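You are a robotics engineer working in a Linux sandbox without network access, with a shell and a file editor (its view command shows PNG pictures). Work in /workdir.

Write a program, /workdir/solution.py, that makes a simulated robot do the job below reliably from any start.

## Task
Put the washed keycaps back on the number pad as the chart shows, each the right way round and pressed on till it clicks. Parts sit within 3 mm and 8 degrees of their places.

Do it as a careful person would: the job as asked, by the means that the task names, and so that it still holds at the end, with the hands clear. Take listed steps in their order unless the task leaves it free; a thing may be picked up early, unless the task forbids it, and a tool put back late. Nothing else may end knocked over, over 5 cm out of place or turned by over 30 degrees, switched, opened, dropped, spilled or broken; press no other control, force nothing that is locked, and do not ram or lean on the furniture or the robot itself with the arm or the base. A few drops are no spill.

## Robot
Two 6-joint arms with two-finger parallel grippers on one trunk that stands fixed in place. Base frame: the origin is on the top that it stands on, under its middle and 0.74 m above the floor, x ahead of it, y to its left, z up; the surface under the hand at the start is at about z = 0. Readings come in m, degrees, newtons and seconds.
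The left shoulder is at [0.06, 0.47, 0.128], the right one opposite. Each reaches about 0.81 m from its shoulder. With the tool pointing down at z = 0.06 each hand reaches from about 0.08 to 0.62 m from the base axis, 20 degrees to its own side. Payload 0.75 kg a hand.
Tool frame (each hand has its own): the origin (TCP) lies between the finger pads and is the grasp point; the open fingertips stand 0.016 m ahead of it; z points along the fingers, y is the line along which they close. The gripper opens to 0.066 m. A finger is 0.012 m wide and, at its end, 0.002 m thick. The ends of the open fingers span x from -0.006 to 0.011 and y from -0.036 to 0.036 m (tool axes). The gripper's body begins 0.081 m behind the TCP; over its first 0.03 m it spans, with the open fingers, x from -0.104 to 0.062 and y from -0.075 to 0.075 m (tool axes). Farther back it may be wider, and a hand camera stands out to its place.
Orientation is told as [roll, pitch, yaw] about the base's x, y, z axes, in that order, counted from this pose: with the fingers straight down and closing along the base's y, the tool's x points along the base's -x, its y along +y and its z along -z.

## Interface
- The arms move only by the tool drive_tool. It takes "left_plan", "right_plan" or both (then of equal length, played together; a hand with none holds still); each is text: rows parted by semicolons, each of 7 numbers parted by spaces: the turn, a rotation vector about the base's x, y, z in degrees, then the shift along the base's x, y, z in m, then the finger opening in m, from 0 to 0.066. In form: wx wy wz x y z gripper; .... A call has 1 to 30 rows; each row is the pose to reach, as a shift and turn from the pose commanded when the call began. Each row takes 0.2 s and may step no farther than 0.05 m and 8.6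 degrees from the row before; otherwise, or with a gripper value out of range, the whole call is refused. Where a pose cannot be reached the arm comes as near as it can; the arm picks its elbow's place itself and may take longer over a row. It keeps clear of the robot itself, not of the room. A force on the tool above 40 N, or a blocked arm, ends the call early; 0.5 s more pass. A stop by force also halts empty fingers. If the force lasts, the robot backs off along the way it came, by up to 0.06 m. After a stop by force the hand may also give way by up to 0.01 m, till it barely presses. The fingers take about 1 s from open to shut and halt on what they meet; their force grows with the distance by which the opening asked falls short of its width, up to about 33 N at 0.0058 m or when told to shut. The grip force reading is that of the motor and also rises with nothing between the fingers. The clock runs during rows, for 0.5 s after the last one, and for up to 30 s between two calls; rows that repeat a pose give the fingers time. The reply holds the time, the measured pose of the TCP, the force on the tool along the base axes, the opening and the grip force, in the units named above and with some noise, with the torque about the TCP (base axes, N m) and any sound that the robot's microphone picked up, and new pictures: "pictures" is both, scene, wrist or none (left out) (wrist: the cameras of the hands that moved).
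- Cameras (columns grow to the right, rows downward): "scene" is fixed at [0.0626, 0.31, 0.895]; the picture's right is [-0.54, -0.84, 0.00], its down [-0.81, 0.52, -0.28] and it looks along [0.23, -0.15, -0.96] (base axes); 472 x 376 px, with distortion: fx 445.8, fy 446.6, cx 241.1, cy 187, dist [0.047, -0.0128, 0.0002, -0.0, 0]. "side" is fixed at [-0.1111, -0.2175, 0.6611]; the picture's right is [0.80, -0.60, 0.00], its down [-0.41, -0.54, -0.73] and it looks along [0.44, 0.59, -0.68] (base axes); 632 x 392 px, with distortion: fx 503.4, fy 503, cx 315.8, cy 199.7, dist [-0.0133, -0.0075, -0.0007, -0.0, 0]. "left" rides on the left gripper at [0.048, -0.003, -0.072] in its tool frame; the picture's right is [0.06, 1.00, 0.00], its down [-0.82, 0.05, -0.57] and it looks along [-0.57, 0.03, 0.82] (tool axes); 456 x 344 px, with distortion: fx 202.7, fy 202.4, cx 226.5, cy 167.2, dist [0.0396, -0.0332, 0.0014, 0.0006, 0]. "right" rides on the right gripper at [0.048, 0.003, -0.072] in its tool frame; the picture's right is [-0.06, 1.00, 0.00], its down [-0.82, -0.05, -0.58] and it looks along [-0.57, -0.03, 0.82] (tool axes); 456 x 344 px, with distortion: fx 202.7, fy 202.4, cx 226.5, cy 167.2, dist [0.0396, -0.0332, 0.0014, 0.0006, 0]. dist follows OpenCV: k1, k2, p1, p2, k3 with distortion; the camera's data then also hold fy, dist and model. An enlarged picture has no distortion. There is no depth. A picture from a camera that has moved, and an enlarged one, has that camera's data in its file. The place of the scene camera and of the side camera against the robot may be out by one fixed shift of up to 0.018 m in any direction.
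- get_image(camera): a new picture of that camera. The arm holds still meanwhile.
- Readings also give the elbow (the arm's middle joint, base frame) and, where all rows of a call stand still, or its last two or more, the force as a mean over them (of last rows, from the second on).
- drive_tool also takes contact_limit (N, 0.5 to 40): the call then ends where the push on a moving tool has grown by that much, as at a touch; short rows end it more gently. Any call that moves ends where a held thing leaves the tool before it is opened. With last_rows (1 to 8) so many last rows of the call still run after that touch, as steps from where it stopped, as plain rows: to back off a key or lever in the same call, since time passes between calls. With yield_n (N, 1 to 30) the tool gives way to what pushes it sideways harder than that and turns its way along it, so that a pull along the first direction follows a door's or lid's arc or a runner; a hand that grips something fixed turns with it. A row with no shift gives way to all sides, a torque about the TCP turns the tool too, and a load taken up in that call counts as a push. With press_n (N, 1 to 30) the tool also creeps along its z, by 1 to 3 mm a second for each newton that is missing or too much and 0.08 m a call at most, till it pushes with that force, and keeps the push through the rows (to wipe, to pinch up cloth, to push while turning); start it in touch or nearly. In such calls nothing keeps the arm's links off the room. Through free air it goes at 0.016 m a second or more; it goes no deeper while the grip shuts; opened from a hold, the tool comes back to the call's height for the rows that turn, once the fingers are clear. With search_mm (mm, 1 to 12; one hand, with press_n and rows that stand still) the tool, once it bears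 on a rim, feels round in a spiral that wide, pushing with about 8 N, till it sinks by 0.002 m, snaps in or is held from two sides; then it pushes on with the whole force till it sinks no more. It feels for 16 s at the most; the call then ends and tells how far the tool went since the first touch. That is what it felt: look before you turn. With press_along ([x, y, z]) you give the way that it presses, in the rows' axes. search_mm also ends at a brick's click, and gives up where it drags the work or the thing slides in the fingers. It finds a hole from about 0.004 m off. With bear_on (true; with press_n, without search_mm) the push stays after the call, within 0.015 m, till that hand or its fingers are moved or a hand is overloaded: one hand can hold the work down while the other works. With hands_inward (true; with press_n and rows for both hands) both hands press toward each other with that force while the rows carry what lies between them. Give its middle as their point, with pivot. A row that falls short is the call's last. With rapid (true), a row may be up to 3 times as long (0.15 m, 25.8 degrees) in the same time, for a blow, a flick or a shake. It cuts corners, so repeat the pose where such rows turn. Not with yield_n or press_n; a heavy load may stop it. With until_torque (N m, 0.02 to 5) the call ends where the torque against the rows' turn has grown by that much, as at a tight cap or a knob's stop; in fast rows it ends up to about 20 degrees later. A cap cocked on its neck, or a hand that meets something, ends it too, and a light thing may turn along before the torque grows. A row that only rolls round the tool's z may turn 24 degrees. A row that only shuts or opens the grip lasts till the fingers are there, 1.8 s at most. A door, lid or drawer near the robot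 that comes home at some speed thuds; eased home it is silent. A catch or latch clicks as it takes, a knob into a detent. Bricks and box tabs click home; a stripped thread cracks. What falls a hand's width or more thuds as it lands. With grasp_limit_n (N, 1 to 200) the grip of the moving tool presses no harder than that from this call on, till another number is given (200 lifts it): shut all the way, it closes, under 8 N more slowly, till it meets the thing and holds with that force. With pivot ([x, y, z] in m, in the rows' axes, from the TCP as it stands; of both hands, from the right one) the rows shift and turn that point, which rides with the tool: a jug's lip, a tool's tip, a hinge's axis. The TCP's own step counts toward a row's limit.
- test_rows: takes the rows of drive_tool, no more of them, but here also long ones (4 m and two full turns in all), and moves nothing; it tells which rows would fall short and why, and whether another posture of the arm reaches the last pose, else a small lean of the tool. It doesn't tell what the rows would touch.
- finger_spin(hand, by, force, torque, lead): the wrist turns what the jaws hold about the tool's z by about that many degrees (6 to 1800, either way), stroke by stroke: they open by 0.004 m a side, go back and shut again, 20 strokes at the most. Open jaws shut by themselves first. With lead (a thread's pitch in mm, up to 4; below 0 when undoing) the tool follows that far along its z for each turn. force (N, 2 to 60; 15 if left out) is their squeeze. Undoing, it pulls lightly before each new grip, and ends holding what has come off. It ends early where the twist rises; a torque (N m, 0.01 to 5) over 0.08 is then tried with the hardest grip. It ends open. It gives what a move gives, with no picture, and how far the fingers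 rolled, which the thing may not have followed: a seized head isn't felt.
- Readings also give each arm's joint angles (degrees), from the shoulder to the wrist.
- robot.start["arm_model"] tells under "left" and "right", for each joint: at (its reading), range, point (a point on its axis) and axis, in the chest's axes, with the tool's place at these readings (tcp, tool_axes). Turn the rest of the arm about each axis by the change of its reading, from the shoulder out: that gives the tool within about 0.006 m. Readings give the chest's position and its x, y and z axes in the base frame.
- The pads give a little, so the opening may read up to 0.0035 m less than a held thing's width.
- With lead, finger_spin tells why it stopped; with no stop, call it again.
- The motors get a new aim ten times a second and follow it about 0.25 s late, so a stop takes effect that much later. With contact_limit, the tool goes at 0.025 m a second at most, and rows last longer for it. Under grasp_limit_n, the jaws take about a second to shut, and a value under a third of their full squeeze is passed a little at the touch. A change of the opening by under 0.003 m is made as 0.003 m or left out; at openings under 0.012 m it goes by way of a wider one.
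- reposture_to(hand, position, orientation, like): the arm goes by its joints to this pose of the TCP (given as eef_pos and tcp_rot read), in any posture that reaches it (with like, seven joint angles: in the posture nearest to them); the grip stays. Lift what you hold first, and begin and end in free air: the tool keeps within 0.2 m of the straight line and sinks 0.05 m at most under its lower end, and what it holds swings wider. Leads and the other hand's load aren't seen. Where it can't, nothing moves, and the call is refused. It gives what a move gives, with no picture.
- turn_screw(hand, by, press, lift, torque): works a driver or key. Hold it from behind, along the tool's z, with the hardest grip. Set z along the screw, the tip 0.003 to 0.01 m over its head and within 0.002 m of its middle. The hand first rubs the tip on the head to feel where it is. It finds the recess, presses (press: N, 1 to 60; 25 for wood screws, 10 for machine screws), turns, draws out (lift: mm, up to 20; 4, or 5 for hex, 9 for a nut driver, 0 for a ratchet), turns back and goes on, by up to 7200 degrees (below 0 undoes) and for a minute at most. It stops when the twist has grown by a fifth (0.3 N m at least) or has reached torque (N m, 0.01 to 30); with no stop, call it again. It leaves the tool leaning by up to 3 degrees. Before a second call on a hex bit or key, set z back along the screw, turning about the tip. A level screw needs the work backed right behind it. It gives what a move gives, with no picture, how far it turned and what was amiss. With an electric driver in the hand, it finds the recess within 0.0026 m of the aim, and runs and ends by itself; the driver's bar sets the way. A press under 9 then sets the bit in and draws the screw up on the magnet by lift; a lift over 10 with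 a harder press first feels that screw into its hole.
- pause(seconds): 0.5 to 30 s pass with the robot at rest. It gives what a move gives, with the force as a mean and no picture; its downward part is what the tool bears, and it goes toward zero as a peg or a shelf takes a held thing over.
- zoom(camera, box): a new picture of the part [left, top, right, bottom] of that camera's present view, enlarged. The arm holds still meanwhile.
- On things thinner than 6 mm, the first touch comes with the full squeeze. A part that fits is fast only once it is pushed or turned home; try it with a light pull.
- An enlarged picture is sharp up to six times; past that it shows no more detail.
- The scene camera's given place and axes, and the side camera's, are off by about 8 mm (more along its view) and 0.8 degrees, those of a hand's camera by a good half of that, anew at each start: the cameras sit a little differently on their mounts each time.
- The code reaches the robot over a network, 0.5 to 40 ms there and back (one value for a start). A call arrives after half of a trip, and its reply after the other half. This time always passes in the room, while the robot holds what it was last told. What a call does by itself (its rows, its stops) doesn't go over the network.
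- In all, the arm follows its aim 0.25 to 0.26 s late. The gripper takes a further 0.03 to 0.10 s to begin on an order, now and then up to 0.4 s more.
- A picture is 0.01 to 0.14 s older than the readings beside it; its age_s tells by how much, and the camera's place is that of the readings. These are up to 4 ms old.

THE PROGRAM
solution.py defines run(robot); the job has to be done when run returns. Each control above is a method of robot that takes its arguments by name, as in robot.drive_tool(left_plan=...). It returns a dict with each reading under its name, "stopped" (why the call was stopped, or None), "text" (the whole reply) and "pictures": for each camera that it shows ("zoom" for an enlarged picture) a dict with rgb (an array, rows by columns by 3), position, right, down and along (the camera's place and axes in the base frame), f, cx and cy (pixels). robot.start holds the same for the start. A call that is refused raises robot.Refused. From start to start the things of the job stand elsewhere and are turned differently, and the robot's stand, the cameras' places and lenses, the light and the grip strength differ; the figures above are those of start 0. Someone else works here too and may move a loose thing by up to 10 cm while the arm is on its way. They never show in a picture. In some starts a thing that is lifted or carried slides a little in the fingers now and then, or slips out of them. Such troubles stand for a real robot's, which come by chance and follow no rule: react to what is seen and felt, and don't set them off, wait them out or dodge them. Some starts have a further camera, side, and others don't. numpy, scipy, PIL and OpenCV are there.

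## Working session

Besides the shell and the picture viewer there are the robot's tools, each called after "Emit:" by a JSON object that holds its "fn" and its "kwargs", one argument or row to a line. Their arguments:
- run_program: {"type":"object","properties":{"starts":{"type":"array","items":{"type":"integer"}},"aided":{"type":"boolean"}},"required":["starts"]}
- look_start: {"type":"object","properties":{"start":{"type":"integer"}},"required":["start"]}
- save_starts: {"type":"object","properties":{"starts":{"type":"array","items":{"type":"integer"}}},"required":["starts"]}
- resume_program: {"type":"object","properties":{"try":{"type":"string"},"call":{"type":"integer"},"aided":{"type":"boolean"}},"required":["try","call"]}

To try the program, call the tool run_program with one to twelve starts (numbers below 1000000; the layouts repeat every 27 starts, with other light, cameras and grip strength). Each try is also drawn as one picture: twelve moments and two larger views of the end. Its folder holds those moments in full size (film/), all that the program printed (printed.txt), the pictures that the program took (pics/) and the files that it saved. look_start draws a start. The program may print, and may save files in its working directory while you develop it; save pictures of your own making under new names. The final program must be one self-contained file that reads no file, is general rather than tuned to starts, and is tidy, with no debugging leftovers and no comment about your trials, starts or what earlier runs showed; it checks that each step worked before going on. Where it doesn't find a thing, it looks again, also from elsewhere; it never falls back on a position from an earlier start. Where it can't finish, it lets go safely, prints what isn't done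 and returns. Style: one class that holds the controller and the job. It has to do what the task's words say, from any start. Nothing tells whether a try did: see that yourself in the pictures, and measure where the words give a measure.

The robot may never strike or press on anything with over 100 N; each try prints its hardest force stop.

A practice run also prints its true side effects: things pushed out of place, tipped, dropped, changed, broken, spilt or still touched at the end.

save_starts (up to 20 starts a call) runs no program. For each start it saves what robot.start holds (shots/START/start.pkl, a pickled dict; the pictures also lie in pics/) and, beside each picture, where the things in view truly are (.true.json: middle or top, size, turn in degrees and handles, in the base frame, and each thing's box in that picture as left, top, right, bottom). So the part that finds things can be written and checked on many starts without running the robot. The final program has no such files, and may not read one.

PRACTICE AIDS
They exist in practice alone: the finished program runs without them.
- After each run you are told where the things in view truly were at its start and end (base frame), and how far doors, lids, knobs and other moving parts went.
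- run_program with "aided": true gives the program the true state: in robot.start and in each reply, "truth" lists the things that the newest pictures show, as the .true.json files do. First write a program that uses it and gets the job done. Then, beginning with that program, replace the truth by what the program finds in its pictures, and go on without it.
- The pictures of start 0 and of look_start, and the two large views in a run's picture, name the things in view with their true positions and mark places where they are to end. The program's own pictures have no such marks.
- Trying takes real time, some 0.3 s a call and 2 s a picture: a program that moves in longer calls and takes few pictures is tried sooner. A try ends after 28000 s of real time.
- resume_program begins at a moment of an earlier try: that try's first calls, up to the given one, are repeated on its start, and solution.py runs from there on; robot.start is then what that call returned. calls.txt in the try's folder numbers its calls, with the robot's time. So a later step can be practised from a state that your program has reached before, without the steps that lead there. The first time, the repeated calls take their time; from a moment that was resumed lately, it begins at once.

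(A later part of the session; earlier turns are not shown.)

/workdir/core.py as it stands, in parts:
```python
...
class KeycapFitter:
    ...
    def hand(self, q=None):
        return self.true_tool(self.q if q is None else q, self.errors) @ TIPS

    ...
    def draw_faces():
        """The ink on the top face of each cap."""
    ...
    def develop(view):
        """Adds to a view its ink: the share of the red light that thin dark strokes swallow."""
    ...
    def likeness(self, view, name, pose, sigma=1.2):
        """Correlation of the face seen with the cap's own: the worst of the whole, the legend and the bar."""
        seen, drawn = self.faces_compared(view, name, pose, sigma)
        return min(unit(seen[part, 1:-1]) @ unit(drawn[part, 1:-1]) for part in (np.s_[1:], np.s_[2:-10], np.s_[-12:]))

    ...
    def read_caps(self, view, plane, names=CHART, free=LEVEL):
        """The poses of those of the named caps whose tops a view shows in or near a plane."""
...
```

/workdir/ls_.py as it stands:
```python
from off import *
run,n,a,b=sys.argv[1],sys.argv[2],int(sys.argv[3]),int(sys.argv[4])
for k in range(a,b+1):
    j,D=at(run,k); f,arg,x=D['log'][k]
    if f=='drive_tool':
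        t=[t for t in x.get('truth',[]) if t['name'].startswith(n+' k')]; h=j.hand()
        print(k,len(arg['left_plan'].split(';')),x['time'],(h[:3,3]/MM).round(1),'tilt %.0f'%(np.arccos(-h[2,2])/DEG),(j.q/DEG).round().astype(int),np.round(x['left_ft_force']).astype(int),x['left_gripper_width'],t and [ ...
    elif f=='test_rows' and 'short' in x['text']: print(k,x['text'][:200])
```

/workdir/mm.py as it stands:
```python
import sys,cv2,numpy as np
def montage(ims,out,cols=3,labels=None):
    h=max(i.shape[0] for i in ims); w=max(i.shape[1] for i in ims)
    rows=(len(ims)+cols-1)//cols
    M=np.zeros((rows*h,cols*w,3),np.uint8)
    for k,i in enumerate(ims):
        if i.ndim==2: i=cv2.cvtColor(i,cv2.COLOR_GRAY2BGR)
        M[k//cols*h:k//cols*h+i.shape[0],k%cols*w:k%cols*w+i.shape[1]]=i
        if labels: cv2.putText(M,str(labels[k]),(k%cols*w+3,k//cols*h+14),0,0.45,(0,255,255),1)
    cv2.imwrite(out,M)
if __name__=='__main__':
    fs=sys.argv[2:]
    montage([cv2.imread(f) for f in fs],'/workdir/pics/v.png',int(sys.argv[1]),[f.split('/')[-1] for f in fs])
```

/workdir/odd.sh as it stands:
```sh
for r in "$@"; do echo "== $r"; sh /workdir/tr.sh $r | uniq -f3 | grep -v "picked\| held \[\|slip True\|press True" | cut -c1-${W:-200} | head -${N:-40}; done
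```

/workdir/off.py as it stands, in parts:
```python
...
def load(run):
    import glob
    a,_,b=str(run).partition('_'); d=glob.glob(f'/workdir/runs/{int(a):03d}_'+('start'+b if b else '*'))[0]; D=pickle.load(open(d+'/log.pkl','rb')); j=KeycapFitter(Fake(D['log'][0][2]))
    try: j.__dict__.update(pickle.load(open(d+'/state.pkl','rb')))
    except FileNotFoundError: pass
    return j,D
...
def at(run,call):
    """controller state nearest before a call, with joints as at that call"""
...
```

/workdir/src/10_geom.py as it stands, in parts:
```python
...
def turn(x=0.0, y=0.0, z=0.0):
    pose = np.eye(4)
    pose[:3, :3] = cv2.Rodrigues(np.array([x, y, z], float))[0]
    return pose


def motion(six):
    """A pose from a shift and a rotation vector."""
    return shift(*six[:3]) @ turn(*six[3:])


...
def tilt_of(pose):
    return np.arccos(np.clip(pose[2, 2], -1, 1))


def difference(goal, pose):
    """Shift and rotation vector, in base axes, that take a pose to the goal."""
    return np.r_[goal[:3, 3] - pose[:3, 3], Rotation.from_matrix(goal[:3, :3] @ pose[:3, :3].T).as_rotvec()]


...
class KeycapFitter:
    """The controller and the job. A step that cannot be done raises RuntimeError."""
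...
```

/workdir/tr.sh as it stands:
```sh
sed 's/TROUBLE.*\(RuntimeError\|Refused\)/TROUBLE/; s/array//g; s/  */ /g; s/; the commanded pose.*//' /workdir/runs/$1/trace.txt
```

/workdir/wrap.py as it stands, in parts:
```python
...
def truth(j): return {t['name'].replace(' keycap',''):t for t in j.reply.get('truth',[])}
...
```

Emit:
{"fn": "run_program", "kwargs": {
  "starts": [13,26,0,2,4,5],
  "aided": true
}}

```text
start 13: the program ran to its end; ended at 797 s after 677 calls; force stops 0; side effects: none; picture: runs/039_start13/film.png
truly, at the start (base frame, m): number pad middle [0.305, 0.2, 0.011], turned -90.0 degrees; num keycap middle [0.328, 0.531, 0.006], turned -176.0 degrees; slash keycap middle [0.276, 0.287, 0.006], turned -168.0 degrees; star keycap middle [0.369, 0.005, 0.006], turned -82.0 degrees; minus keycap middle [0.142, 0.231, 0.006], turned 160.0 degrees; seven keycap middle [0.188, 0.058, 0.006], turned -95.0 degrees; eight keycap middle [0.163, 0.329, 0.006], turned -142.0 degrees; nine keycap middle [0.319, 0.295, 0.006], turned 25.0 degrees; plus keycap middle [0.471, 0.201, 0.006], turned 43.0 degrees; four keycap middle [0.198, 0.486, 0.006], turned -146.0 degrees; five keycap middle [0.384, 0.064, 0.006], turned -35.0 degrees; six keycap middle [0.396, 0.123, 0.006], turned -41.0 degrees; one keycap middle [0.408, 0.329, 0.006], turned 26.0 degrees; two keycap middle [0.289, 0.073, 0.006], turned -94.0 degrees; three keycap middle [0.203, 0.218, 0.006], turned 171.0 degrees; enter keycap middle [0.416, 0.27, 0.006], turned -42.0 degrees
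truly, at the end (base frame, m): number pad middle [0.296, 0.208, 0.011], turned -91.0 degrees; num keycap middle [0.329, 0.236, 0.029], turned -93.0 degrees; slash keycap middle [0.328, 0.217, 0.029], turned -91.0 degrees; star keycap middle [0.328, 0.197, 0.029], turned -91.0 degrees; minus keycap middle [0.327, 0.178, 0.029], turned -91.0 degrees; seven keycap middle [0.31, 0.236, 0.029], turned -92.0 degrees; eight keycap middle [0.309, 0.217, 0.029], turned -91.0 degrees; nine keycap middle [0.309, 0.198, 0.029], turned -92.0 degrees; plus keycap middle [0.299, 0.179, 0.029], turned -92.0 degrees; four keycap middle [0.291, 0.237, 0.029], turned -92.0 degrees; five keycap middle [0.29, 0.217, 0.029], turned -91.0 degrees; six keycap middle [0.29, 0.198, 0.029], turned -92.0 degrees; one keycap middle [0.272, 0.237, 0.029], turned -92.0 degrees; two keycap middle [0.271, 0.218, 0.029], turned -91.0 degrees; three keycap middle [0.271, 0.199, 0.029], turned -92.0 degrees; enter keycap middle [0.261, 0.18, 0.029], turned -91.0 degrees
All caps are pressed on.
{'test_rows': [71, 30.634336233139038], 'drive_tool': [462, 895.2772357463837], 'zoom': [144, 150.71076726913452]}

start 26: the program ran to its end; ended at 736 s after 621 calls; force stops 0; side effects: none; picture: runs/039_start26/film.png
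truly, at the start (base frame, m): number pad middle [0.368, 0.143, 0.011], turned -90.0 degrees; num keycap middle [0.196, 0.355, 0.006], turned -145.0 degrees; slash keycap middle [0.229, 0.193, 0.006], turned 5.0 degrees; star keycap middle [0.448, -0.019, 0.006], turned 72.0 degrees; minus keycap middle [0.279, 0.06, 0.006], turned 171.0 degrees; seven keycap middle [0.16, 0.1, 0.006], turned 116.0 degrees; eight keycap middle [0.278, 0.253, 0.006], turned -145.0 degrees; nine keycap middle [0.213, 0.154, 0.006], turned 16.0 degrees; plus keycap middle [0.426, 0.051, 0.006], turned 49.0 degrees; four keycap middle [0.148, 0.353, 0.006], turned 115.0 degrees; five keycap middle [0.218, 0.057, 0.006], turned -172.0 degrees; six keycap middle [0.355, 0.062, 0.006], turned -70.0 degrees; one keycap middle [0.309, 0.38, 0.006], turned 151.0 degrees; two keycap middle [0.11, 0.079, 0.006], turned -104.0 degrees; three keycap middle [0.232, 0.108, 0.006], turned -11.0 degrees; enter keycap middle [0.398, 0.242, 0.006], turned -80.0 degrees
truly, at the end (base frame, m): number pad middle [0.359, 0.156, 0.011], turned -90.0 degrees; num keycap middle [0.391, 0.184, 0.029], turned -89.0 degrees; slash keycap middle [0.391, 0.165, 0.029], turned -90.0 degrees; star keycap middle [0.391, 0.146, 0.029], turned -90.0 degrees; minus keycap middle [0.391, 0.127, 0.029], turned -90.0 degrees; seven keycap middle [0.372, 0.184, 0.029], turned -90.0 degrees; eight keycap middle [0.372, 0.165, 0.029], turned -91.0 degrees; nine keycap middle [0.372, 0.146, 0.029], turned -90.0 degrees; plus keycap middle [0.362, 0.127, 0.029], turned -89.0 degrees; four keycap middle [0.353, 0.184, 0.029], turned -89.0 degrees; five keycap middle [0.353, 0.165, 0.029], turned -90.0 degrees; six keycap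 middle [0.353, 0.146, 0.029], turned -90.0 degrees; one keycap middle [0.334, 0.184, 0.029], turned -90.0 degrees; two keycap middle [0.334, 0.165, 0.029], turned -89.0 degrees; three keycap middle [0.334, 0.146, 0.029], turned -90.0 degrees; enter keycap middle [0.324, 0.127, 0.029], turned -90.0 degrees
Cap "slash" needs another try: it is no longer where it was seen
Cap "minus" needs another try: stopped in row 4 (left hand): the held thing left the tool; the commanded pose is now the measured one
All caps are pressed on.
{'drive_tool': [408, 818.4574155807495], 'test_rows': [72, 33.18192434310913], 'zoom': [141, 145.00327467918396]}

start 0: the program ran to its end; ended at 705 s after 619 calls; force stops 0; side effects: none; picture: runs/039_start0/film.png
truly, at the start (base frame, m): number pad middle [0.255, 0.25, 0.011], turned -90.0 degrees; num keycap middle [0.054, 0.346, 0.006], turned -109.0 degrees; slash keycap middle [0.283, 0.365, 0.006], turned -130.0 degrees; star keycap middle [0.295, 0.056, 0.006], turned -88.0 degrees; minus keycap middle [0.27, 0.099, 0.006], turned -78.0 degrees; seven keycap middle [0.085, 0.151, 0.006], turned 110.0 degrees; eight keycap middle [0.339, 0.341, 0.006], turned 26.0 degrees; nine keycap middle [0.164, 0.329, 0.006], turned 144.0 degrees; plus keycap middle [0.432, 0.26, 0.006], turned -125.0 degrees; four keycap middle [0.206, 0.446, 0.006], turned 122.0 degrees; five keycap middle [0.348, 0.122, 0.006], turned -157.0 degrees; six keycap middle [0.308, 0.14, 0.006], turned -107.0 degrees; one keycap middle [0.409, 0.322, 0.006], turned -74.0 degrees; two keycap middle [0.18, 0.04, 0.006], turned 77.0 degrees; three keycap middle [0.189, 0.131, 0.006], turned 36.0 degrees; enter keycap middle [0.291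, 0.444, 0.006], turned 100.0 degrees
truly, at the end (base frame, m): number pad middle [0.245, 0.263, 0.011], turned -90.0 degrees; num keycap middle [0.277, 0.292, 0.029], turned -90.0 degrees; slash keycap middle [0.277, 0.273, 0.029], turned -89.0 degrees; star keycap middle [0.278, 0.254, 0.029], turned -90.0 degrees; minus keycap middle [0.278, 0.235, 0.029], turned -90.0 degrees; seven keycap middle [0.258, 0.292, 0.029], turned -89.0 degrees; eight keycap middle [0.258, 0.273, 0.029], turned -90.0 degrees; nine keycap middle [0.258, 0.254, 0.029], turned -90.0 degrees; plus keycap middle [0.249, 0.234, 0.029], turned -90.0 degrees; four keycap middle [0.239, 0.292, 0.029], turned -90.0 degrees; five keycap middle [0.239, 0.273, 0.029], turned -90.0 degrees; six keycap middle [0.239, 0.253, 0.029], turned -90.0 degrees; one keycap middle [0.22, 0.291, 0.029], turned -90.0 degrees; two keycap middle [0.22, 0.272, 0.029], turned -89.0 degrees; three keycap middle [0.22, 0.253, 0.029], turned -90.0 degrees; enter keycap middle [0.211, 0.234, 0.029], turned -90.0 degrees
Cap "num" needs another try: the arm cannot get at it
Cap "four" needs another try: it is not seen in the fingers
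All caps are pressed on.
{'drive_tool': [379, 790.6470489501953], 'test_rows': [113, 59.58013415336609], 'zoom': [127, 126.2185914516449]}

start 2: the program ran to its end; ended at 683 s after 554 calls; force stops 0; side effects: none; picture: runs/039_start2/film.png
truly, at the start (base frame, m): number pad middle [0.255, 0.15, 0.011], turned -90.0 degrees; num keycap middle [0.108, 0.276, 0.006], turned -138.0 degrees; slash keycap middle [0.37, 0.194, 0.006], turned -54.0 degrees; star keycap middle [0.428, -0.057, 0.006], turned -133.0 degrees; minus keycap middle [0.105, 0.146, 0.006], turned -69.0 degrees; seven keycap middle [0.187, 0.028, 0.006], turned -109.0 degrees; eight keycap middle [0.14, 0.205, 0.006], turned -101.0 degrees; nine keycap middle [0.134, 0.352, 0.006], turned 90.0 degrees; plus keycap middle [0.435, 0.158, 0.006], turned 121.0 degrees; four keycap middle [0.19, 0.342, 0.006], turned -29.0 degrees; five keycap middle [0.362, 0.018, 0.006], turned -56.0 degrees; six keycap middle [0.297, 0.054, 0.006], turned -108.0 degrees; one keycap middle [0.3, 0.275, 0.006], turned 17.0 degrees; two keycap middle [0.186, -0.061, 0.006], turned 108.0 degrees; three keycap middle [0.227, 0.033, 0.006], turned -23.0 degrees; enter keycap middle [0.384, 0.328, 0.006], turned -16.0 degrees
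truly, at the end (base frame, m): number pad middle [0.251, 0.157, 0.011], turned -91.0 degrees; num keycap middle [0.284, 0.185, 0.029], turned -91.0 degrees; slash keycap middle [0.284, 0.166, 0.029], turned -91.0 degrees; star keycap middle [0.283, 0.147, 0.029], turned -95.0 degrees; minus keycap middle [0.283, 0.128, 0.029], turned -90.0 degrees; seven keycap middle [0.265, 0.186, 0.029], turned -91.0 degrees; eight keycap middle [0.264, 0.166, 0.029], turned -90.0 degrees; nine keycap middle [0.264, 0.147, 0.029], turned -91.0 degrees; plus keycap middle [0.254, 0.129, 0.029], turned -91.0 degrees; four keycap middle [0.246, 0.186, 0.029], turned -91.0 degrees; five keycap middle [0.245, 0.167, 0.029], turned -91.0 degrees; six keycap middle [0.245, 0.148, 0.029], turned -91.0 degrees; one keycap middle [0.227, 0.186, 0.029], turned -91.0 degrees; two keycap middle [0.226, 0.167, 0.029], turned -91.0 degrees; three keycap middle [0.226, 0.148, 0.029], turned -91.0 degrees; enter keycap middle [0.216, 0.129, 0.029], turned -91.0 degrees
Cap "star" needs another try: stopped in row 4 (left hand): the held thing left the tool; the commanded pose is now the measured one
Cap "eight" needs another try: it is no longer where it was seen
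All caps are pressed on.
{'test_rows': [67, 31.780157566070557], 'drive_tool': [357, 832.7013003826141], 'zoom': [130, 139.6693983078003]}

start 4: the program ran to its end; ended at 822 s after 664 calls; force stops 0; side effects: none; picture: runs/039_start4/film.png
truly, at the start (base frame, m): number pad middle [0.255, 0.2, 0.011], turned -90.0 degrees; num keycap middle [0.182, 0.428, 0.006], turned 50.0 degrees; slash keycap middle [0.12, 0.244, 0.006], turned -91.0 degrees; star keycap middle [0.314, -0.03, 0.006], turned -65.0 degrees; minus keycap middle [0.106, 0.158, 0.006], turned -23.0 degrees; seven keycap middle [0.171, -0.016, 0.006], turned -165.0 degrees; eight keycap middle [0.17, 0.31, 0.006], turned -137.0 degrees; nine keycap middle [0.218, 0.293, 0.006], turned -137.0 degrees; plus keycap middle [0.358, 0.133, 0.006], turned 104.0 degrees; four keycap middle [0.321, 0.391, 0.006], turned -175.0 degrees; five keycap middle [0.221, 0.061, 0.006], turned -69.0 degrees; six keycap middle [0.323, 0.077, 0.006], turned -72.0 degrees; one keycap middle [0.271, 0.338, 0.006], turned 60.0 degrees; two keycap middle [0.145, 0.042, 0.006], turned 124.0 degrees; three keycap middle [0.283, 0.088, 0.006], turned -58.0 degrees; enter keycap middle [0.351, 0.336, 0.006], turned -84.0 degrees
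truly, at the end (base frame, m): number pad middle [0.25, 0.21, 0.011], turned -91.0 degrees; num keycap middle [0.283, 0.238, 0.029], turned -91.0 degrees; slash keycap middle [0.283, 0.219, 0.029], turned -92.0 degrees; star keycap middle [0.282, 0.2, 0.029], turned -90.0 degrees; minus keycap middle [0.282, 0.181, 0.029], turned -90.0 degrees; seven keycap middle [0.264, 0.239, 0.029], turned -91.0 degrees; eight keycap middle [0.264, 0.22, 0.029], turned -91.0 degrees; nine keycap middle [0.263, 0.201, 0.029], turned -91.0 degrees; plus keycap middle [0.254, 0.182, 0.029], turned -91.0 degrees; four keycap middle [0.245, 0.239, 0.029], turned -91.0 degrees; five keycap middle [0.245, 0.22, 0.029], turned -90.0 degrees; six keycap middle [0.244, 0.201, 0.029], turned -91.0 degrees; one keycap middle [0.226, 0.239, 0.029], turned -91.0 degrees; two keycap middle [0.226, 0.22, 0.029], turned -92.0 degrees; three keycap middle [0.225, 0.201, 0.029], turned -91.0 degrees; enter keycap middle [0.215, 0.182, 0.029], turned -91.0 degrees
Cap "seven" needs another try: it is no longer where it was seen
Cap "one" needs another try: it does not click on
All caps are pressed on.
{'test_rows': [74, 32.2038836479187], 'drive_tool': [450, 951.3312685489655], 'zoom': [140, 142.815416097641]}

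start 5: the program ran to its end; ended at 818 s after 679 calls; force stops 0; side effects: none; picture: runs/039_start5/film.png
truly, at the start (base frame, m): number pad middle [0.305, 0.2, 0.011], turned -90.0 degrees; num keycap middle [0.043, 0.343, 0.006], turned 5.0 degrees; slash keycap middle [0.39, 0.304, 0.006], turned -85.0 degrees; star keycap middle [0.457, 0.06, 0.006], turned -150.0 degrees; minus keycap middle [0.17, 0.224, 0.006], turned -38.0 degrees; seven keycap middle [0.162, 0.086, 0.006], turned 177.0 degrees; eight keycap middle [0.279, 0.298, 0.006], turned -122.0 degrees; nine keycap middle [0.182, 0.341, 0.006], turned -118.0 degrees; plus keycap middle [0.463, 0.201, 0.006], turned -65.0 degrees; four keycap middle [0.22, 0.406, 0.006], turned -47.0 degrees; five keycap middle [0.234, 0.065, 0.006], turned 137.0 degrees; six keycap middle [0.339, 0.1, 0.006], turned 144.0 degrees; one keycap middle [0.289, 0.381, 0.006], turned 51.0 degrees; two keycap middle [0.125, -0.057, 0.006], turned -84.0 degrees; three keycap middle [0.27, 0.112, 0.006], turned -90.0 degrees; enter keycap middle [0.42, 0.246, 0.006], turned 95.0 degrees
truly, at the end (base frame, m): number pad middle [0.298, 0.21, 0.011], turned -92.0 degrees; num keycap middle [0.331, 0.238, 0.029], turned -92.0 degrees; slash keycap middle [0.33, 0.219, 0.029], turned -92.0 degrees; star keycap middle [0.33, 0.2, 0.029], turned -92.0 degrees; minus keycap middle [0.329, 0.181, 0.029], turned -92.0 degrees; seven keycap middle [0.312, 0.238, 0.029], turned -92.0 degrees; eight keycap middle [0.311, 0.219, 0.029], turned -92.0 degrees; nine keycap middle [0.311, 0.2, 0.029], turned -92.0 degrees; plus keycap middle [0.301, 0.181, 0.029], turned -92.0 degrees; four keycap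 middle [0.293, 0.239, 0.029], turned -91.0 degrees; five keycap middle [0.292, 0.22, 0.029], turned -92.0 degrees; six keycap middle [0.292, 0.201, 0.029], turned -91.0 degrees; one keycap middle [0.274, 0.239, 0.029], turned -92.0 degrees; two keycap middle [0.273, 0.22, 0.029], turned -91.0 degrees; three keycap middle [0.273, 0.201, 0.029], turned -92.0 degrees; enter keycap middle [0.263, 0.183, 0.029], turned -92.0 degrees
Cap "star" needs another try: it is no longer where it was seen
Cap "eight" needs another try: stopped in row 9 (left hand): the held thing left the tool; the commanded pose is now the measured one
Cap "one" needs another try: stopped in row 5 (left hand): the held thing left the tool; the commanded pose is now the measured one
All caps are pressed on.
{'test_rows': [91, 45.77549457550049], 'drive_tool': [423, 846.28990650177], 'zoom': [165, 163.23202657699585]}
```

```bash
cd /workdir; sh odd.sh 039_start13 039_start26 039_start0 039_start2 039_start4 039_start5
```

```text
== 039_start13
#60 70s None calibrated True [298.6 199.8 -90.2]
#126 133s None 17 found
 #333 389.7 None {'left hand out of reach, approached as far as the arm can': "row 1 (row 1: the arm would meet the robot's body; short by 0.003 m and 0.0 degrees)"}
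 #334 390.4 None {'left hand out of reach, approached as far as the arm can': "row 1 (row 1: the arm would meet the robot's body; short by 0.005 m and 0.0 degrees)"}
 #335 391.2 None {'left hand out of reach, approached as far as the arm can': "row 1 (row 1: the arm would meet the robot's body; short by 0.009 m and 0.0 degrees)"}
 #337 392.9 None {'left hand out of reach, approached as far as the arm can': "row 2 (row 2: the arm would meet the robot's body; short by 0.006 m and 0.0 degrees)"}
 #338 393.6 None {'left hand out of reach, approached as far as the arm can': "row 1 (row 1: the arm would meet the robot's body; short by 0.009 m and 0.0 degrees)"}
 #340 395.3 None {'left hand out of reach, approached as far as the arm can': "row 2 (row 2: the arm would meet the robot's body; short by 0.005 m and 0.0 degrees)"}
 #341 396.0 None {'left hand out of reach, approached as far as the arm can': "row 1 (row 1: the arm would meet the robot's body; short by 0.008 m and 0.0 degrees)"}
 #343 397.5 None {'left hand out of reach, approached as far as the arm can': "row 1 (row 1: the arm would meet the robot's body; short by 0.003 m and 0.0 degrees)"}
 #344 398.3 None {'left hand out of reach, approached as far as the arm can': "row 1 (row 1: the arm would meet the robot's body; short by 0.006 m and 0.0 degrees)"}
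 #345 399.0 None {'left hand out of reach, approached as far as the arm can': "row 1 (row 1: the arm would meet the robot's body; short by 0.009 m and 0.0 degrees)"}
 #346 399.8 None {'left hand out of reach, approached as far as the arm can': "row 1 (row 1: the arm would meet the robot's body; short by 0.008 m and 0.0 degrees)"}
 #347 400.7 None {'left hand out of reach, approached as far as the arm can': "row 2 (row 2: the arm would meet the robot's body; short by 0.005 m and 0.0 degrees)"}
 #348 401.4 None {'left hand out of reach, approached as far as the arm can': "row 1 (row 1: the arm would meet the robot's body; short by 0.008 m and 0.0 degrees)"}
 #349 402.2 None {'left hand out of reach, approached as far as the arm can': "row 1 (row 1: the arm would meet the robot's body; short by 0.007 m and 0.0 degrees)"}
 #350 402.9 None {'left hand out of reach, approached as far as the arm can': "row 1 (row 1: the arm would meet the robot's body; short by 0.003 m and 0.0 degrees)"}
 #351 403.7 None {'left hand out of reach, approached as far as the arm can': "row 1 (row 1: the arm would meet the robot's body; short by 0.006 m and 0.0 degrees)"}
 #352 404.4 None {'left hand out of reach, approached as far as the arm can': "row 1 (row 1: the arm would meet the robot's body; short by 0.008 m and 0.0 degrees)"}
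 #353 405.2 None {'left hand out of reach, approached as far as the arm can': "row 1 (row 1: the arm would meet the robot's body; short by 0.007 m and 0.0 degrees)"}
 #354 406.1 None {'left hand out of reach, approached as far as the arm can': "row 2 (row 2: the arm would meet the robot's body; short by 0.005 m and 0.0 degrees)"}
 #355 406.9 None {'left hand out of reach, approached as far as the arm can': "row 1 (row 1: the arm would meet the robot's body; short by 0.008 m and 0.0 degrees)"}
 #357 408.8 None {'left hand out of reach, approached as far as the arm can': "row 3 (row 3: the arm would meet the robot's body; short by 0.005 m and 0.0 degrees)"}
 #358 409.5 None {'left hand out of reach, approached as far as the arm can': "row 1 (row 1: the arm would meet the robot's body; short by 0.006 m and 0.0 degrees)"}
 #361 412.1 None {'left hand out of reach, approached as far as the arm can': "row 2 (row 2: the arm would meet the robot's body; short by 0.004 m and 0.0 degrees)"}
 #362 412.8 None {'left hand out of reach, approached as far as the arm can': "row 1 (row 1: the arm would meet the robot's body; short by 0.005 m and 0.0 degrees)"}
 #363 413.6 None {'left hand out of reach, approached as far as the arm can': "row 1 (row 1: the arm would meet the robot's body; short by 0.004 m and 0.0 degrees)"}
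 #364 414.5 None {'left hand out of reach, approached as far as the arm can': "row 2 (row 2: the arm would meet the robot's body; short by 0.005 m and 0.0 degrees)"}
 #365 415.2 None {'left hand out of reach, approached as far as the arm can': "row 1 (row 1: the arm would meet the robot's body; short by 0.008 m and 1.0 degrees)"}
 #367 416.9 None {'left hand out of reach, approached as far as the arm can': "row 2 (row 2: the arm would meet the robot's body; short by 0.005 m and 0.0 degrees)"}
 #368 417.7 None {'left hand out of reach, approached as far as the arm can': "row 1 (row 1: the arm would meet the robot's body; short by 0.007 m and 1.0 degrees)"}
 #370 419.4 None {'left hand out of reach, approached as far as the arm can': "row 2 (row 2: the arm would meet the robot's body; short by 0.005 m and 0.0 degrees)"}
 #371 420.1 None {'left hand out of reach, approached as far as the arm can': "row 1 (row 1: the arm would meet the robot's body; short by 0.007 m and 1.0 degrees)"}
 #373 421.8 None {'left hand out of reach, approached as far as the arm can': "row 2 (row 2: the arm would meet the robot's body; short by 0.004 m and 0.0 degrees)"}
 #374 422.5 None {'left hand out of reach, approached as far as the arm can': "row 1 (row 1: the arm would meet the robot's body; short by 0.007 m and 1.0 degrees)"}
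 #376 424.2 None {'left hand out of reach, approached as far as the arm can': "row 2 (row 2: the arm would meet the robot's body; short by 0.005 m and 0.0 degrees)"}
 #377 425.0 None {'left hand out of reach, approached as far as the arm can': "row 1 (row 1: the arm would meet the robot's body; short by 0.007 m and 1.0 degrees)"}
 #379 426.7 None {'left hand out of reach, approached as far as the arm can': "row 2 (row 2: the arm would meet the robot's body; short by 0.005 m and 0.0 degrees)"}
 #380 427.4 None {'left hand out of reach, approached as far as the arm can': "row 1 (row 1: the arm would meet the robot's body; short by 0.007 m and 1.0 degrees)"}
 #382 429.1 None {'left hand out of reach, approached as far as the arm can': "row 2 (row 2: the arm would meet the robot's body; short by 0.005 m and 0.0 degrees)"}
== 039_start26
#58 70s None calibrated True [357.3 145.5 -90.6]
#89 92s None 17 found
#118 128s slash TROUBLE it is no longer where it was seen TRUE [148 242 6] 20 0
#118 128s slash SEARCH from [225. 197. 12.] TRUE [148 242 6] 20 0
#128 136s slash FOUND True [145. 248. 12.] False TRUE [148 242 6] 20 0
#203 231s minus slip False 6.5:(-0.7 0.5 7.9)0N 2.8:(-0.0 -0.1 7.1)0N -2.4:(1.6 -2.7 6.1)1N 5.1:(-0.3 -0.2 4.2)1N 3.2:(-0.3 -0.0 3.7)0N 2.7:(-1.8 1.6 0.6)-0N -0.4:(-0.5 1.0 -0.5)0N -1.5:(-0.3 0.7 -1.0
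 #213 241.4 stopped in row 4 (left hand): the held thing left the tool; the commanded p {}
#213 241s minus TROUBLE stopped in row 4 (left hand): the held thing left the tool; the comman 11.5:(-0.3 -0.3 9.5)1N 6.5:(-1.0 0.8 6.6)1N 2.8:(-0.7 0.3 3.5)1N TRUE [400 116 30] -89 3
#215 244s minus SEARCH from [394. 117. 36.] TRUE [400 116 30] -89 0
#233 259s minus FOUND True [394. 118. 35.] False TRUE [400 116 30] -89 0
#244 273s minus TOP True 13.1:(-1.7 3.0 10.3)1N 8.3:(-0.6 1.0 7.4)0N 3.5:(0.3 -0.6 4.1)2N 0.3:(1.8 -3.6 3.1)2N 0.3:(1.7 -2.1 0.6)9N | 35.8[ 2 -2 15] 34.9[ 4 -3 22] 35.0[0 1 1]
== 039_start0
#52 60s None calibrated True [247.6 250.2 -90.3]
#87 83s None 17 found
#135 83s num TROUBLE the arm cannot get at it TRUE [ 54 345 6] -109 0
#135 83s num SEARCH from [ 54. 346. 12.] TRUE [ 54 345 6] -109 0
#138 88s num FOUND True [ 54. 346. 12.] False TRUE [ 54 345 6] -109 0
#337 343s four TROUBLE it is not seen in the fingers TRUE [244 282 47] -88 0
#346 362s four PUT [ 92. 213. 0.] tilt 1 3.5:(1.2 1.7 2.9)0N 0.3:(0.4 1.1 0.5)2N | TRUE [ 93 212 6] 0 0
#346 362s four SEARCH from [ 92. 213. 0.] TRUE [ 93 212 6] 0 0
#349 366s four FOUND True [ 91. 214. 12.] False TRUE [ 93 212 6] 0 0
== 039_start2
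#60 68s None calibrated True [252.2 147.4 -89.5]
#102 102s None 17 found
 #180 197.7 stopped in row 4 (left hand): the held thing left the tool; the commanded p {}
#180 198s star TROUBLE stopped in row 4 (left hand): the held thing left the tool; the comman TRUE [286 140 29] -94 0
#237 275s eight TROUBLE it is no longer where it was seen TRUE [ 70 184 6] -103 0
#237 275s eight SEARCH from [143. 201. 12.] TRUE [ 70 184 6] -103 0
#240 278s eight FOUND True [ 74. 180. 12.] False TRUE [ 70 184 6] -103 0
== 039_start4
#54 59s None calibrated True [245.5 201.8 -90.5]
#96 99s None 17 found
#211 253s seven TROUBLE it is no longer where it was seen TRUE [229 21 6] -171 1
#211 253s seven SEARCH from [166. -14. 12.] TRUE [229 21 6] -171 1
#214 255s seven FOUND True [229. 27. 12.] False TRUE [234 24 6] -174 0
#423 513s one slip False 11.5:(-0.7 1.0 10.5)-1N 6.5:(1.5 -0.9 8.9)1N 2.8:(1.6 -0.5 3.7)1N 1.6:(0.9 -0.1 2.2)2N 0.8:(0.6 0.8 -0.1)3N -2.4:(0.6 0.8 -0.5)8N 0.0:(0.8 0.8 -0.7)7N -0.2:(0.8 0.8 -0.7)4N -1
#439 531s one slip False 6.5:(-0.1 0.5 6.8)2N 2.8:(0.7 1.0 3.7)1N 1.6:(0.8 0.7 1.7)1N 0.8:(-0.2 0.7 -0.4)5N -2.4:(-0.2 0.5 -0.6)8N -0.1:(-0.3 0.5 -1.0)10N -0.5:(-0.3 0.5 -1.0)7N -0.5:(-0.3 0.5 -1.0)7N
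#460 555s one press False 34.3[-2 4 17] 34.2[-3 4 25] 30.9[-1 2 21] 30.9[ 0 0 26] 31.4[-1 -2 0]
#474 572s one TOP False 3.7:(-1.5 0.3 3.7)1N 0.3:(-0.2 -0.2 1.2)7N | 35.1[-1 -4 17] 35.0[-1 -2 23] 34.9[-1 -4 30] 34.9[-1 -3 33] 35.4[-1 -2 10]
#475 574s one TROUBLE it does not click on TRUE [227 238 30] -91 0
#478 579s one OUTLINE check_place 1 0.81 [224 241 29] t0
#480 581s one OUTLINE check_place 1 0.80 [224 241 29] t0
#493 604s one PUT [ 92. 212. 0.] tilt 1 3.5:(-0.1 -0.4 3.7)2N 0.3:(0.0 0.2 0.5)1N | TRUE [ 94 208 6] 120 0
#493 604s one SEARCH from [ 92. 212. 0.] TRUE [ 94 208 6] 120 0
#496 608s one FOUND True [ 91. 212. 12.] False TRUE [ 94 208 6] 120 0
== 039_start5
#60 67s None calibrated True [303.4 195.8 -89. ]
#132 138s None 17 found
#187 208s star TROUBLE it is no longer where it was seen TRUE [410 107 6] -147 0
#188 210s star SEARCH from [464. 58. 12.] TRUE [410 107 6] -147 0
#191 213s star FOUND True [417. 105. 12.] False TRUE [410 107 6] -147 0
 #286 326.1 stopped in row 9 (left hand): the held thing left the tool; the commanded p {}
#286 326s eight TROUBLE stopped in row 9 (left hand): the held thing left the tool; the comman TRUE [285 168 25] -176 1
#287 327s eight SEARCH from [321. 206. 77.] TRUE [288 165 22] 179 0
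#305 340s eight OUTLINE search_pad 5 0.85 [292 161 22] t2
#320 361s eight OUTLINE examine 5 0.74 [293 161 22] t1
#320 361s eight FOUND True [293. 161. 28.] True TRUE [288 165 22] 179 0
#323 365s eight OUTLINE check_place 1 0.73 [293 161 22] t1
#325 367s eight OUTLINE check_place 1 0.69 [293 161 22] t1
#339 390s eight PUT [ 94. 193. 0.] tilt 1 12.8:(-0.6 -0.1 12.6)1N 3.6:(-0.1 0.9 3.5)2N 0.3:(0.1 0.3 0.8)2N | TRUE [ 89 199 6] 179 0
#339 390s eight SEARCH from [ 94. 193. 0.] TRUE [ 89 199 6] 179 0
#342 393s eight FOUND True [ 94. 193. 12.] False TRUE [ 89 199 6] 179 0
 #513 604.9 stopped in row 5 (left hand): the held thing left the tool; the commanded p {}
#513 605s one TROUBLE stopped in row 5 (left hand): the held thing left the tool; the comman 10.7:(0.2 1.2 10.5)1N 3.5:(0.1 0.8 3.3)2N 0.3:(-0.0 -0.8 0.9)1N | TRUE [288 380 6] 51 0
#515 608s one SEARCH from [289. 375. 17.] TRUE [288 380 6] 51 0
#518 611s one FOUND True [289. 376. 12.] False TRUE [288 380 6] 51 0
```

```bash
cd /workdir && sh tr.sh 039_start4 | grep " one " | cut -c1-330; python3 ls_.py 39_4 one 452 475; sh tr.sh 039_start2 | grep " star " | cut -c1-330;  python3 ls_.py 39_2 star 175 184
```

```text
#406 492s one picked 4.0:(0.5 0.1 3.7)2N 0.3:(0.3 -0.4 0.6)1N | w 0.0144 held [-1.9 -0. -3. -0. 19.9 0.2] 0 d4.7
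#412 500s one held [-2. -0.1 -1.6 -0. 19.9 0.2] 0 d3.3 pad [240.7 212.2 -90.7]
#423 513s one slip False 11.5:(-0.7 1.0 10.5)-1N 6.5:(1.5 -0.9 8.9)1N 2.8:(1.6 -0.5 3.7)1N 1.6:(0.9 -0.1 2.2)2N 0.8:(0.6 0.8 -0.1)3N -2.4:(0.6 0.8 -0.5)8N 0.0:(0.8 0.8 -0.7)7N -0.2:(0.8 0.8 -0.7)4N -1.7:(0.8 0.6 -0.8)6N -0.3:(0.7 0.4 -0.8)8N -0.3:(0.7 0.3 -0.9)6N
#429 519s one held [-2.6 -0.2 -1.9 -0. 19.9 0.3] 0 d3.6 pad [240.5 212.1 -90.6]
#439 531s one slip False 6.5:(-0.1 0.5 6.8)2N 2.8:(0.7 1.0 3.7)1N 1.6:(0.8 0.7 1.7)1N 0.8:(-0.2 0.7 -0.4)5N -2.4:(-0.2 0.5 -0.6)8N -0.1:(-0.3 0.5 -1.0)10N -0.5:(-0.3 0.5 -1.0)7N -0.5:(-0.3 0.5 -1.0)7N -0.5:(-0.3 0.4 -1.0)4N -2.0:(-0.3 0.4 -1.0)4N
#445 537s one held [-2.7 -0.2 -2.2 -0.1 19.9 0.5] 0 d3.9 pad [240.4 212.1 -90.6]
#455 548s one slip True 11.5:(0.1 0.5 11.0)2N 6.5:(0.5 -0.1 7.2)2N 2.8:(0.5 0.8 2.2)2N 1.6:(0.0 1.3 0.6)0N 0.8:(-1.0 1.5 -0.2)3N -2.4:(-1.0 1.5 -0.6)9N -0.1:(-0.9 1.4 -0.7)6N -0.2:(-0.8 1.2 -0.7)5N -1.7:(-0.5 0.5 -1.1)8N -0.6:(-0.3 -0.0 -1.3)7N
#460 555s one press False 34.3[-2 4 17] 34.2[-3 4 25] 30.9[-1 2 21] 30.9[ 0 0 26] 31.4[-1 -2 0]
#474 572s one TOP False 3.7:(-1.5 0.3 3.7)1N 0.3:(-0.2 -0.2 1.2)7N | 35.1[-1 -4 17] 35.0[-1 -2 23] 34.9[-1 -4 30] 34.9[-1 -3 33] 35.4[-1 -2 10]
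#475 574s one TROUBLE it does not click on TRUE [227 238 30] -91 0
#478 579s one OUTLINE check_place 1 0.81 [224 241 29] t0
#480 581s one OUTLINE check_place 1 0.80 [224 241 29] t0
#485 588s one picked 12.3:(0.4 0.1 11.3)2N 3.5:(-0.1 0.1 3.6)2N 0.3:(0.3 -0.3 0.9)2N | w 0.016 held [-1. 0. -7.5 0.2 10. 0.1] 1 d8.4
#493 604s one PUT [ 92. 212. 0.] tilt 1 3.5:(-0.1 -0.4 3.7)2N 0.3:(0.0 0.2 0.5)1N | TRUE [ 94 208 6] 120 0
#493 604s one SEARCH from [ 92. 212. 0.] TRUE [ 94 208 6] 120 0
#496 608s one FOUND True [ 91. 212. 12.] False TRUE [ 94 208 6] 120 0
#505 622s one picked 3.5:(0.0 2.6 2.8)2N 0.3:(1.3 1.3 -0.7)1N | w 0.0148 held [-2.5 -0. -4.4 -0.1 10.2 0.2] 1 d5.3
#511 630s one held [-2.5 -0.2 -3.5 0. 10.2 -0.7] 1 d4.4 pad [242. 212.3 -91.1]
#516 636s one slip True 11.5:(0.4 0.5 11.7)2N 6.5:(-0.4 -0.6 6.9)1N 2.8:(-0.0 -0.9 2.6)1N 1.6:(-0.7 -0.0 1.4)1N -2.4:(-0.0 0.0 -2.4)2N
#519 640s one press True 31.3[ 2 -2 16] 30.2[ 2 -2 24] 30.4[0 0 3]
452 3 544.7 [220.7 245.   35.4] tilt 20 [ 63   9 117 -11  71 -21] [-2  4  6] 0.0144 [[0.224, 0.242, 0.033], -91.0, 11]  
453 3 545.9 [220.8 244.8  35.4] tilt 20 [ 63   9 117 -11  71 -21] [-2  4  5] 0.0144 [[0.224, 0.242, 0.033], -91.0, 11]  
454 3 547.0 [221.1 244.1  35. ] tilt 20 [ 62   9 117 -11  71 -21] [-3  5  8] 0.0148 [[0.224, 0.241, 0.033], -90.0, 12]  
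455 3 548.2 [221.3 243.6  34.8] tilt 20 [ 62   9 117 -11  71 -21] [-3  4  7] 0.0148 [[0.224, 0.24, 0.033], -90.0, 12]  
456 4 549.5 [221.7 242.7  34.3] tilt 20 [ 63   9 117 -11  70 -21] [-2  4 17] 0.014 [[0.225, 0.24, 0.033], -90.0, 12]  
457 4 550.9 [221.7 242.5  34.2] tilt 20 [ 63   9 117 -11  70 -21] [-3  4 25] 0.014 [[0.225, 0.239, 0.033], -90.0, 12]  
458 4 552.2 [221.8 241.2  30.9] tilt 19 [ 62  10 117 -11  70 -21] [-1  2 21] 0.014 [[0.225, 0.238, 0.029], -90.0, 11]  
459 4 553.5 [221.8 241.2  30.9] tilt 19 [ 63  10 117 -11  70 -21] [ 0  0 26] 0.014 [[0.225, 0.238, 0.029], -90.0, 11]  
460 3 554.7 [221.7 241.4  31.4] tilt 19 [ 63   9 117 -11  70 -21] [-1 -2  0] 0.014 [[0.225, 0.238, 0.03], -90.0, 11]  
461 2 555.6 [222.5 242.3  31.9] tilt 20 [ 63  10 117 -11  70 -21] [0 0 0] 0.0172 [[0.226, 0.239, 0.03], -91.0, 0]  
462 6 557.4 [221.6 239.1  49.1] tilt 19 [ 63   8 116 -10  73 -21] [ 0  0 -3] 0.0172 [[0.226, 0.239, 0.03], -93.0, 0]  
464 8 559.5 [221.1 239.5  61.6] tilt 19 [ 63   6 115 -10  76 -22] [ 1  0 -2] 0.0172 [[0.226, 0.239, 0.03], -93.0, 0]  
466 5 561.5 [222.  229.6  80.8] tilt 15 [ 63   3 114  -9  76 -23] [ 0  0 -2] 0.004 [[0.226, 0.239, 0.03], -93.0, 0]  
467 7 563.4 [220.  240.6  48.1] tilt 15 [ 62   4 119  -9  69 -23] [ 0 -1  1] 0.004 [[0.226, 0.239, 0.03], -93.0, 0]  
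468 4 564.8 [220.3 241.2  39.1] tilt 15 [ 62   6 120  -9  67 -23] [ 1 -1  1] 0.004 [[0.226, 0.239, 0.03], -93.0, 0]  
469 3 565.9 [221.5 240.7  36.6] tilt 15 [ 62   6 120  -9  66 -23] [-2 -1  7] 0.004 [[0.227, 0.239, 0.03], -93.0, 5]  
470 4 567.2 [221.1 239.3  35.1] tilt 15 [ 62   6 120 -10  66 -23] [-1 -4 17] 0.004 [[0.227, 0.238, 0.029], -93.0, 13]  
471 4 568.6 [221.2 239.3  35. ] tilt 15 [ 62   6 120 -10  66 -23] [-1 -2 23] 0.004 [[0.227, 0.238, 0.029], -93.0, 13]  
472 4 569.9 [221.2 239.3  34.9] tilt 15 [ 62   6 120 -10  66 -23] [-1 -4 30] 0.004 [[0.227, 0.238, 0.029], -93.0, 13]  
473 4 571.3 [221.2 239.3  34.9] tilt 15 [ 62   6 120 -10  66 -23] [-1 -3 33] 0.004 [[0.227, 0.238, 0.029], -93.0, 13]  
474 3 572.4 [221.2 240.1  35.4] tilt 15 [ 62   6 120 -10  66 -23] [-1 -2 10] 0.004 [[0.227, 0.238, 0.029], -93.0, 9]  
475 8 574.5 [223.6 237.1  59.3] tilt 15 [ 62   4 117 -10  71 -24] [ 0  0 -3] 0.004 [[0.227, 0.239, 0.03], -91.0, 0]  
#168 184s star picked 3.5:(1.9 -3.3 9.9)2N 7.9:(1.8 -0.6 6.9)2N 3.5:(0.5 1.8 2.9)1N 0.3:(0.6 1.5 1.1)2N | w 0.0141 held [-2.3 -0. -1.1 0. 29.9 0. ] -1 d3.6
#173 189s star held [-2.5 0.1 0.7 0. 29.9 -0.1] -1 d1.8 pad [251.6 147.4 -89.5]
#179 196s star slip True 11.5:(1.0 -2.7 13.3)0N 10.5:(1.2 -1.8 11.3)0N 9.5:(1.4 -0.9 10.6)0N 6.5:(1.2 0.1 7.3)0N 2.8:(-0.4 0.3 2.2)1N -2.4:(-0.1 -0.1 -2.0)3N
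#180 198s star TROUBLE stopped in row 4 (left hand): the held thing left the tool; the comman TRUE [286 140 29] -94 0
175 3 191.2 [293.5 136.3  50.3] tilt 30 [ 70   9 118 -36  48 -83] [-1  0  0] 0.0139 [[0.288, 0.138, 0.044], -90.0, 4]  
176 3 192.4 [293.7 137.2  49.6] tilt 30 [ 70   9 118 -36  48 -82] [0 0 0] 0.0139 [[0.288, 0.139, 0.043], -90.0, 4]  
177 3 193.5 [293.5 138.2  46.3] tilt 30 [ 70   9 118 -37  47 -82] [-1  0  0] 0.0139 [[0.288, 0.14, 0.04], -90.0, 4]  
178 3 194.7 [291.9 138.5  41.2] tilt 30 [ 70  10 119 -37  47 -81] [-1 -1  1] 0.0139 [[0.287, 0.141, 0.035], -90.0, 4]  
179 3 195.8 [292.2 138.   37. ] tilt 30 [ 70  10 119 -37  45 -81] [0 0 3] 0.0137 [[0.287, 0.14, 0.03], -90.0, 0]  
180 4 197.7 [289.9 134.8  37.3] tilt 30 [ 70  10 119 -38  45 -81] [ 1 -2  5] 0.0078 [[0.287, 0.141, 0.029], -94.0, 0] snap stopped in row 4 
181 2 198.8 [289.  133.8  37.6] tilt 30 [ 71  10 119 -38  45 -81] [-1 -1  1] 0.0167 [[0.287, 0.141, 0.029], -94.0, 0]  
182 8 201.0 [290.8 133.3  57. ] tilt 31 [ 71   8 118 -37  47 -82] [ 0  0 -3] 0.0167 [[0.287, 0.141, 0.029], -94.0, 0]  
```

```bash
cd /workdir && cat > st3.py <<'E'
from off import *
import re,glob,sys
out=[]
for run in sys.argv[1:]:
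    a,b=run.split('_'); L=open(f'runs/{int(a):03d}_start{b}/trace.txt').read().splitlines()
    j,D=at(run,200)
    for l,v in D['V']:
        if not l.endswith('measure_held'): continue
        k,name=int(l[1:].split()[0]),l.split()[1]
        if k>720: break
        m=[re.match(r'#(\d+) \S+ (\w+) picked.* held \[(.*)\] (\S+) d',x) for x in L]; m=[x for x in m if x and int(x[1])<k][-1]
        s=np.array(m[3].split(),float); g=turn(z=int(m[4])*np.pi/2)@motion(np.r_[s[:3]*MM,s[3:]*DEG])@inv(DOWN)
        j,D=at(run,k); t=truth(j).get(name)
        out.append(dict(run=run,k=k,name=name,view=v,hand=j.hand(),held=inv(g),tilt=t['tilt'] if t else None,lean=s[4]))
pickle.dump(out,open('held.pkl','wb')); print(len(out))
E
python3 st3.py 37_10 37_12 37_3 37_20 39_0 39_2 39_4 39_5 39_13 39_26
cat > st4.py <<'E'
from off import *
H=pickle.load(open('held.pkl','rb')); j=KeycapFitter.__new__(KeycapFitter); j.faces=j.draw_faces(); R=[]
for h in H:
    v=SimpleNamespace(**vars(h['view'])); v.rgb=v.rgb.astype(np.float32); j.develop(v); e=h['hand']@h['held']; n=h['name']
    P=[j.read_caps(v,e,[n],f).get(n) for f in (PARALLEL,ANY_WAY)]
    S=[0 if p is None else j.likeness(v,n,p) for p in P]
    r=np.zeros(3) if P[1] is None else h['hand'][:3,:3].T@difference(P[1],e)[3:]/DEG
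    t0=tilt_of(e)/DEG
    R.append((h['tilt'] or 0,abs(r[1]),S[1]-S[0]))
    if (h['tilt'] or 0)>3 or norm(r[:2])>5 or min(S)==0: print(h['run'],h['k'],n,'lean',h['lean'],'true',h['tilt'],'exp %.0f'%t0,'fit',r.round(1),np.array(S).round(3).tolist())
R=np.array(R); print(len(R),np.percentile(R[R[:,0]<3][:,1:],[50,90,99],axis=0))
E
python3 st4.py
```

```text
186
37_12 337 four lean -19.8 true 4 exp 0 fit [ 4.  -0.8 -0.7] [0.9490000009536743, 0.9869999885559082]
37_3 175 num lean 30.3 true 0 exp 0 fit [1.1 6.2 0.2] [0.984000027179718, 0.984000027179718]
37_3 177 num lean 30.3 true 0 exp 0 fit [1.  6.  0.1] [0.9829999804496765, 0.9829999804496765]
37_3 305 eight lean 29.9 true 1 exp 1 fit [5. 9. 3.] [0.9950000047683716, 0.9950000047683716]
37_3 366 plus lean 0.4 true 5 exp 0 fit [-5.7  0.9  0.1] [0.9629999995231628, 0.9940000176429749]
37_3 368 plus lean 0.4 true 2 exp 6 fit [-5.5  1.2  0.2] [0.9670000076293945, 0.996999979019165]
37_20 188 star lean 30.0 true 1 exp 0 fit [-5.3 -8.7 -1.6] [0.9890000224113464, 0.9909999966621399]
37_20 305 nine lean -30.2 true 27 exp 1 fit [0. 0. 0.] [0, 0]
39_0 308 nine lean 30.2 true 1 exp 0 fit [-3.6  3.7 -2.5] [0.9919999837875366, 0.9929999709129333]
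39_0 337 four lean -39.5 true 0 exp 0 fit [0. 0. 0.] [0, 0]
39_2 116 num lean 20.1 true 0 exp 0 fit [ 2.7 -7.4  0.2] [0.9890000224113464, 0.9890000224113464]
39_2 173 star lean 29.9 true 4 exp 0 fit [-5.8  0.4 -3.5] [0.9980000257492065, 0.9980000257492065]
39_2 281 nine lean 30.0 true 1 exp 0 fit [-0.9  6.8  0.6] [0.9850000143051147, 0.9850000143051147]
39_2 435 two lean 30.2 true 3 exp 0 fit [ 5.8 -5.2  3.3] [0.9919999837875366, 0.9929999709129333]
39_4 303 four lean -0.3 true 8 exp 0 fit [8.3 0.3 1.1] [0.9629999995231628, 0.9940000176429749]
39_4 305 four lean -0.3 true 1 exp 8 fit [ 8.2 -0.3  1.2] [0.9639999866485596, 0.9940000176429749]
39_4 412 one lean 19.9 true 5 exp 1 fit [1.3 6.5 0.8] [0.9950000047683716, 0.9950000047683716]
39_4 429 one lean 19.9 true 9 exp 0 fit [ 1.4 10.7  0.9] [0.9909999966621399, 0.9940000176429749]
39_4 445 one lean 19.9 true 12 exp 1 fit [ 0.8 13.   0.9] [0.984000027179718, 0.9940000176429749]
39_26 193 minus lean -0.2 true 5 exp 0 fit [4.9 0.2 0.1] [0.9700000286102295, 0.9980000257492065]
39_26 195 minus lean -0.2 true 1 exp 5 fit [5.1 0.6 0.1] [0.9700000286102295, 0.9980000257492065]
39_26 209 minus lean -0.2 true 4 exp 5 fit [8.5 2.3 0.1] [0.9290000200271606, 0.9950000047683716]
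39_26 354 four lean 29.7 true 1 exp 0 fit [-4.7 -6.7 -0.7] [0.9940000176429749, 0.9950000047683716]
39_26 489 two lean 0.0 true 7 exp 0 fit [ 7.3 -0.5  0.6] [0.9660000205039978, 0.9940000176429749]
39_26 491 two lean 0.0 true 1 exp 8 fit [7.1 1.5 0.4] [0.9649999737739563, 0.9919999837875366]
186 [[0.75 0.  ]
 [2.57 0.  ]
 [7.74 0.03]]
```

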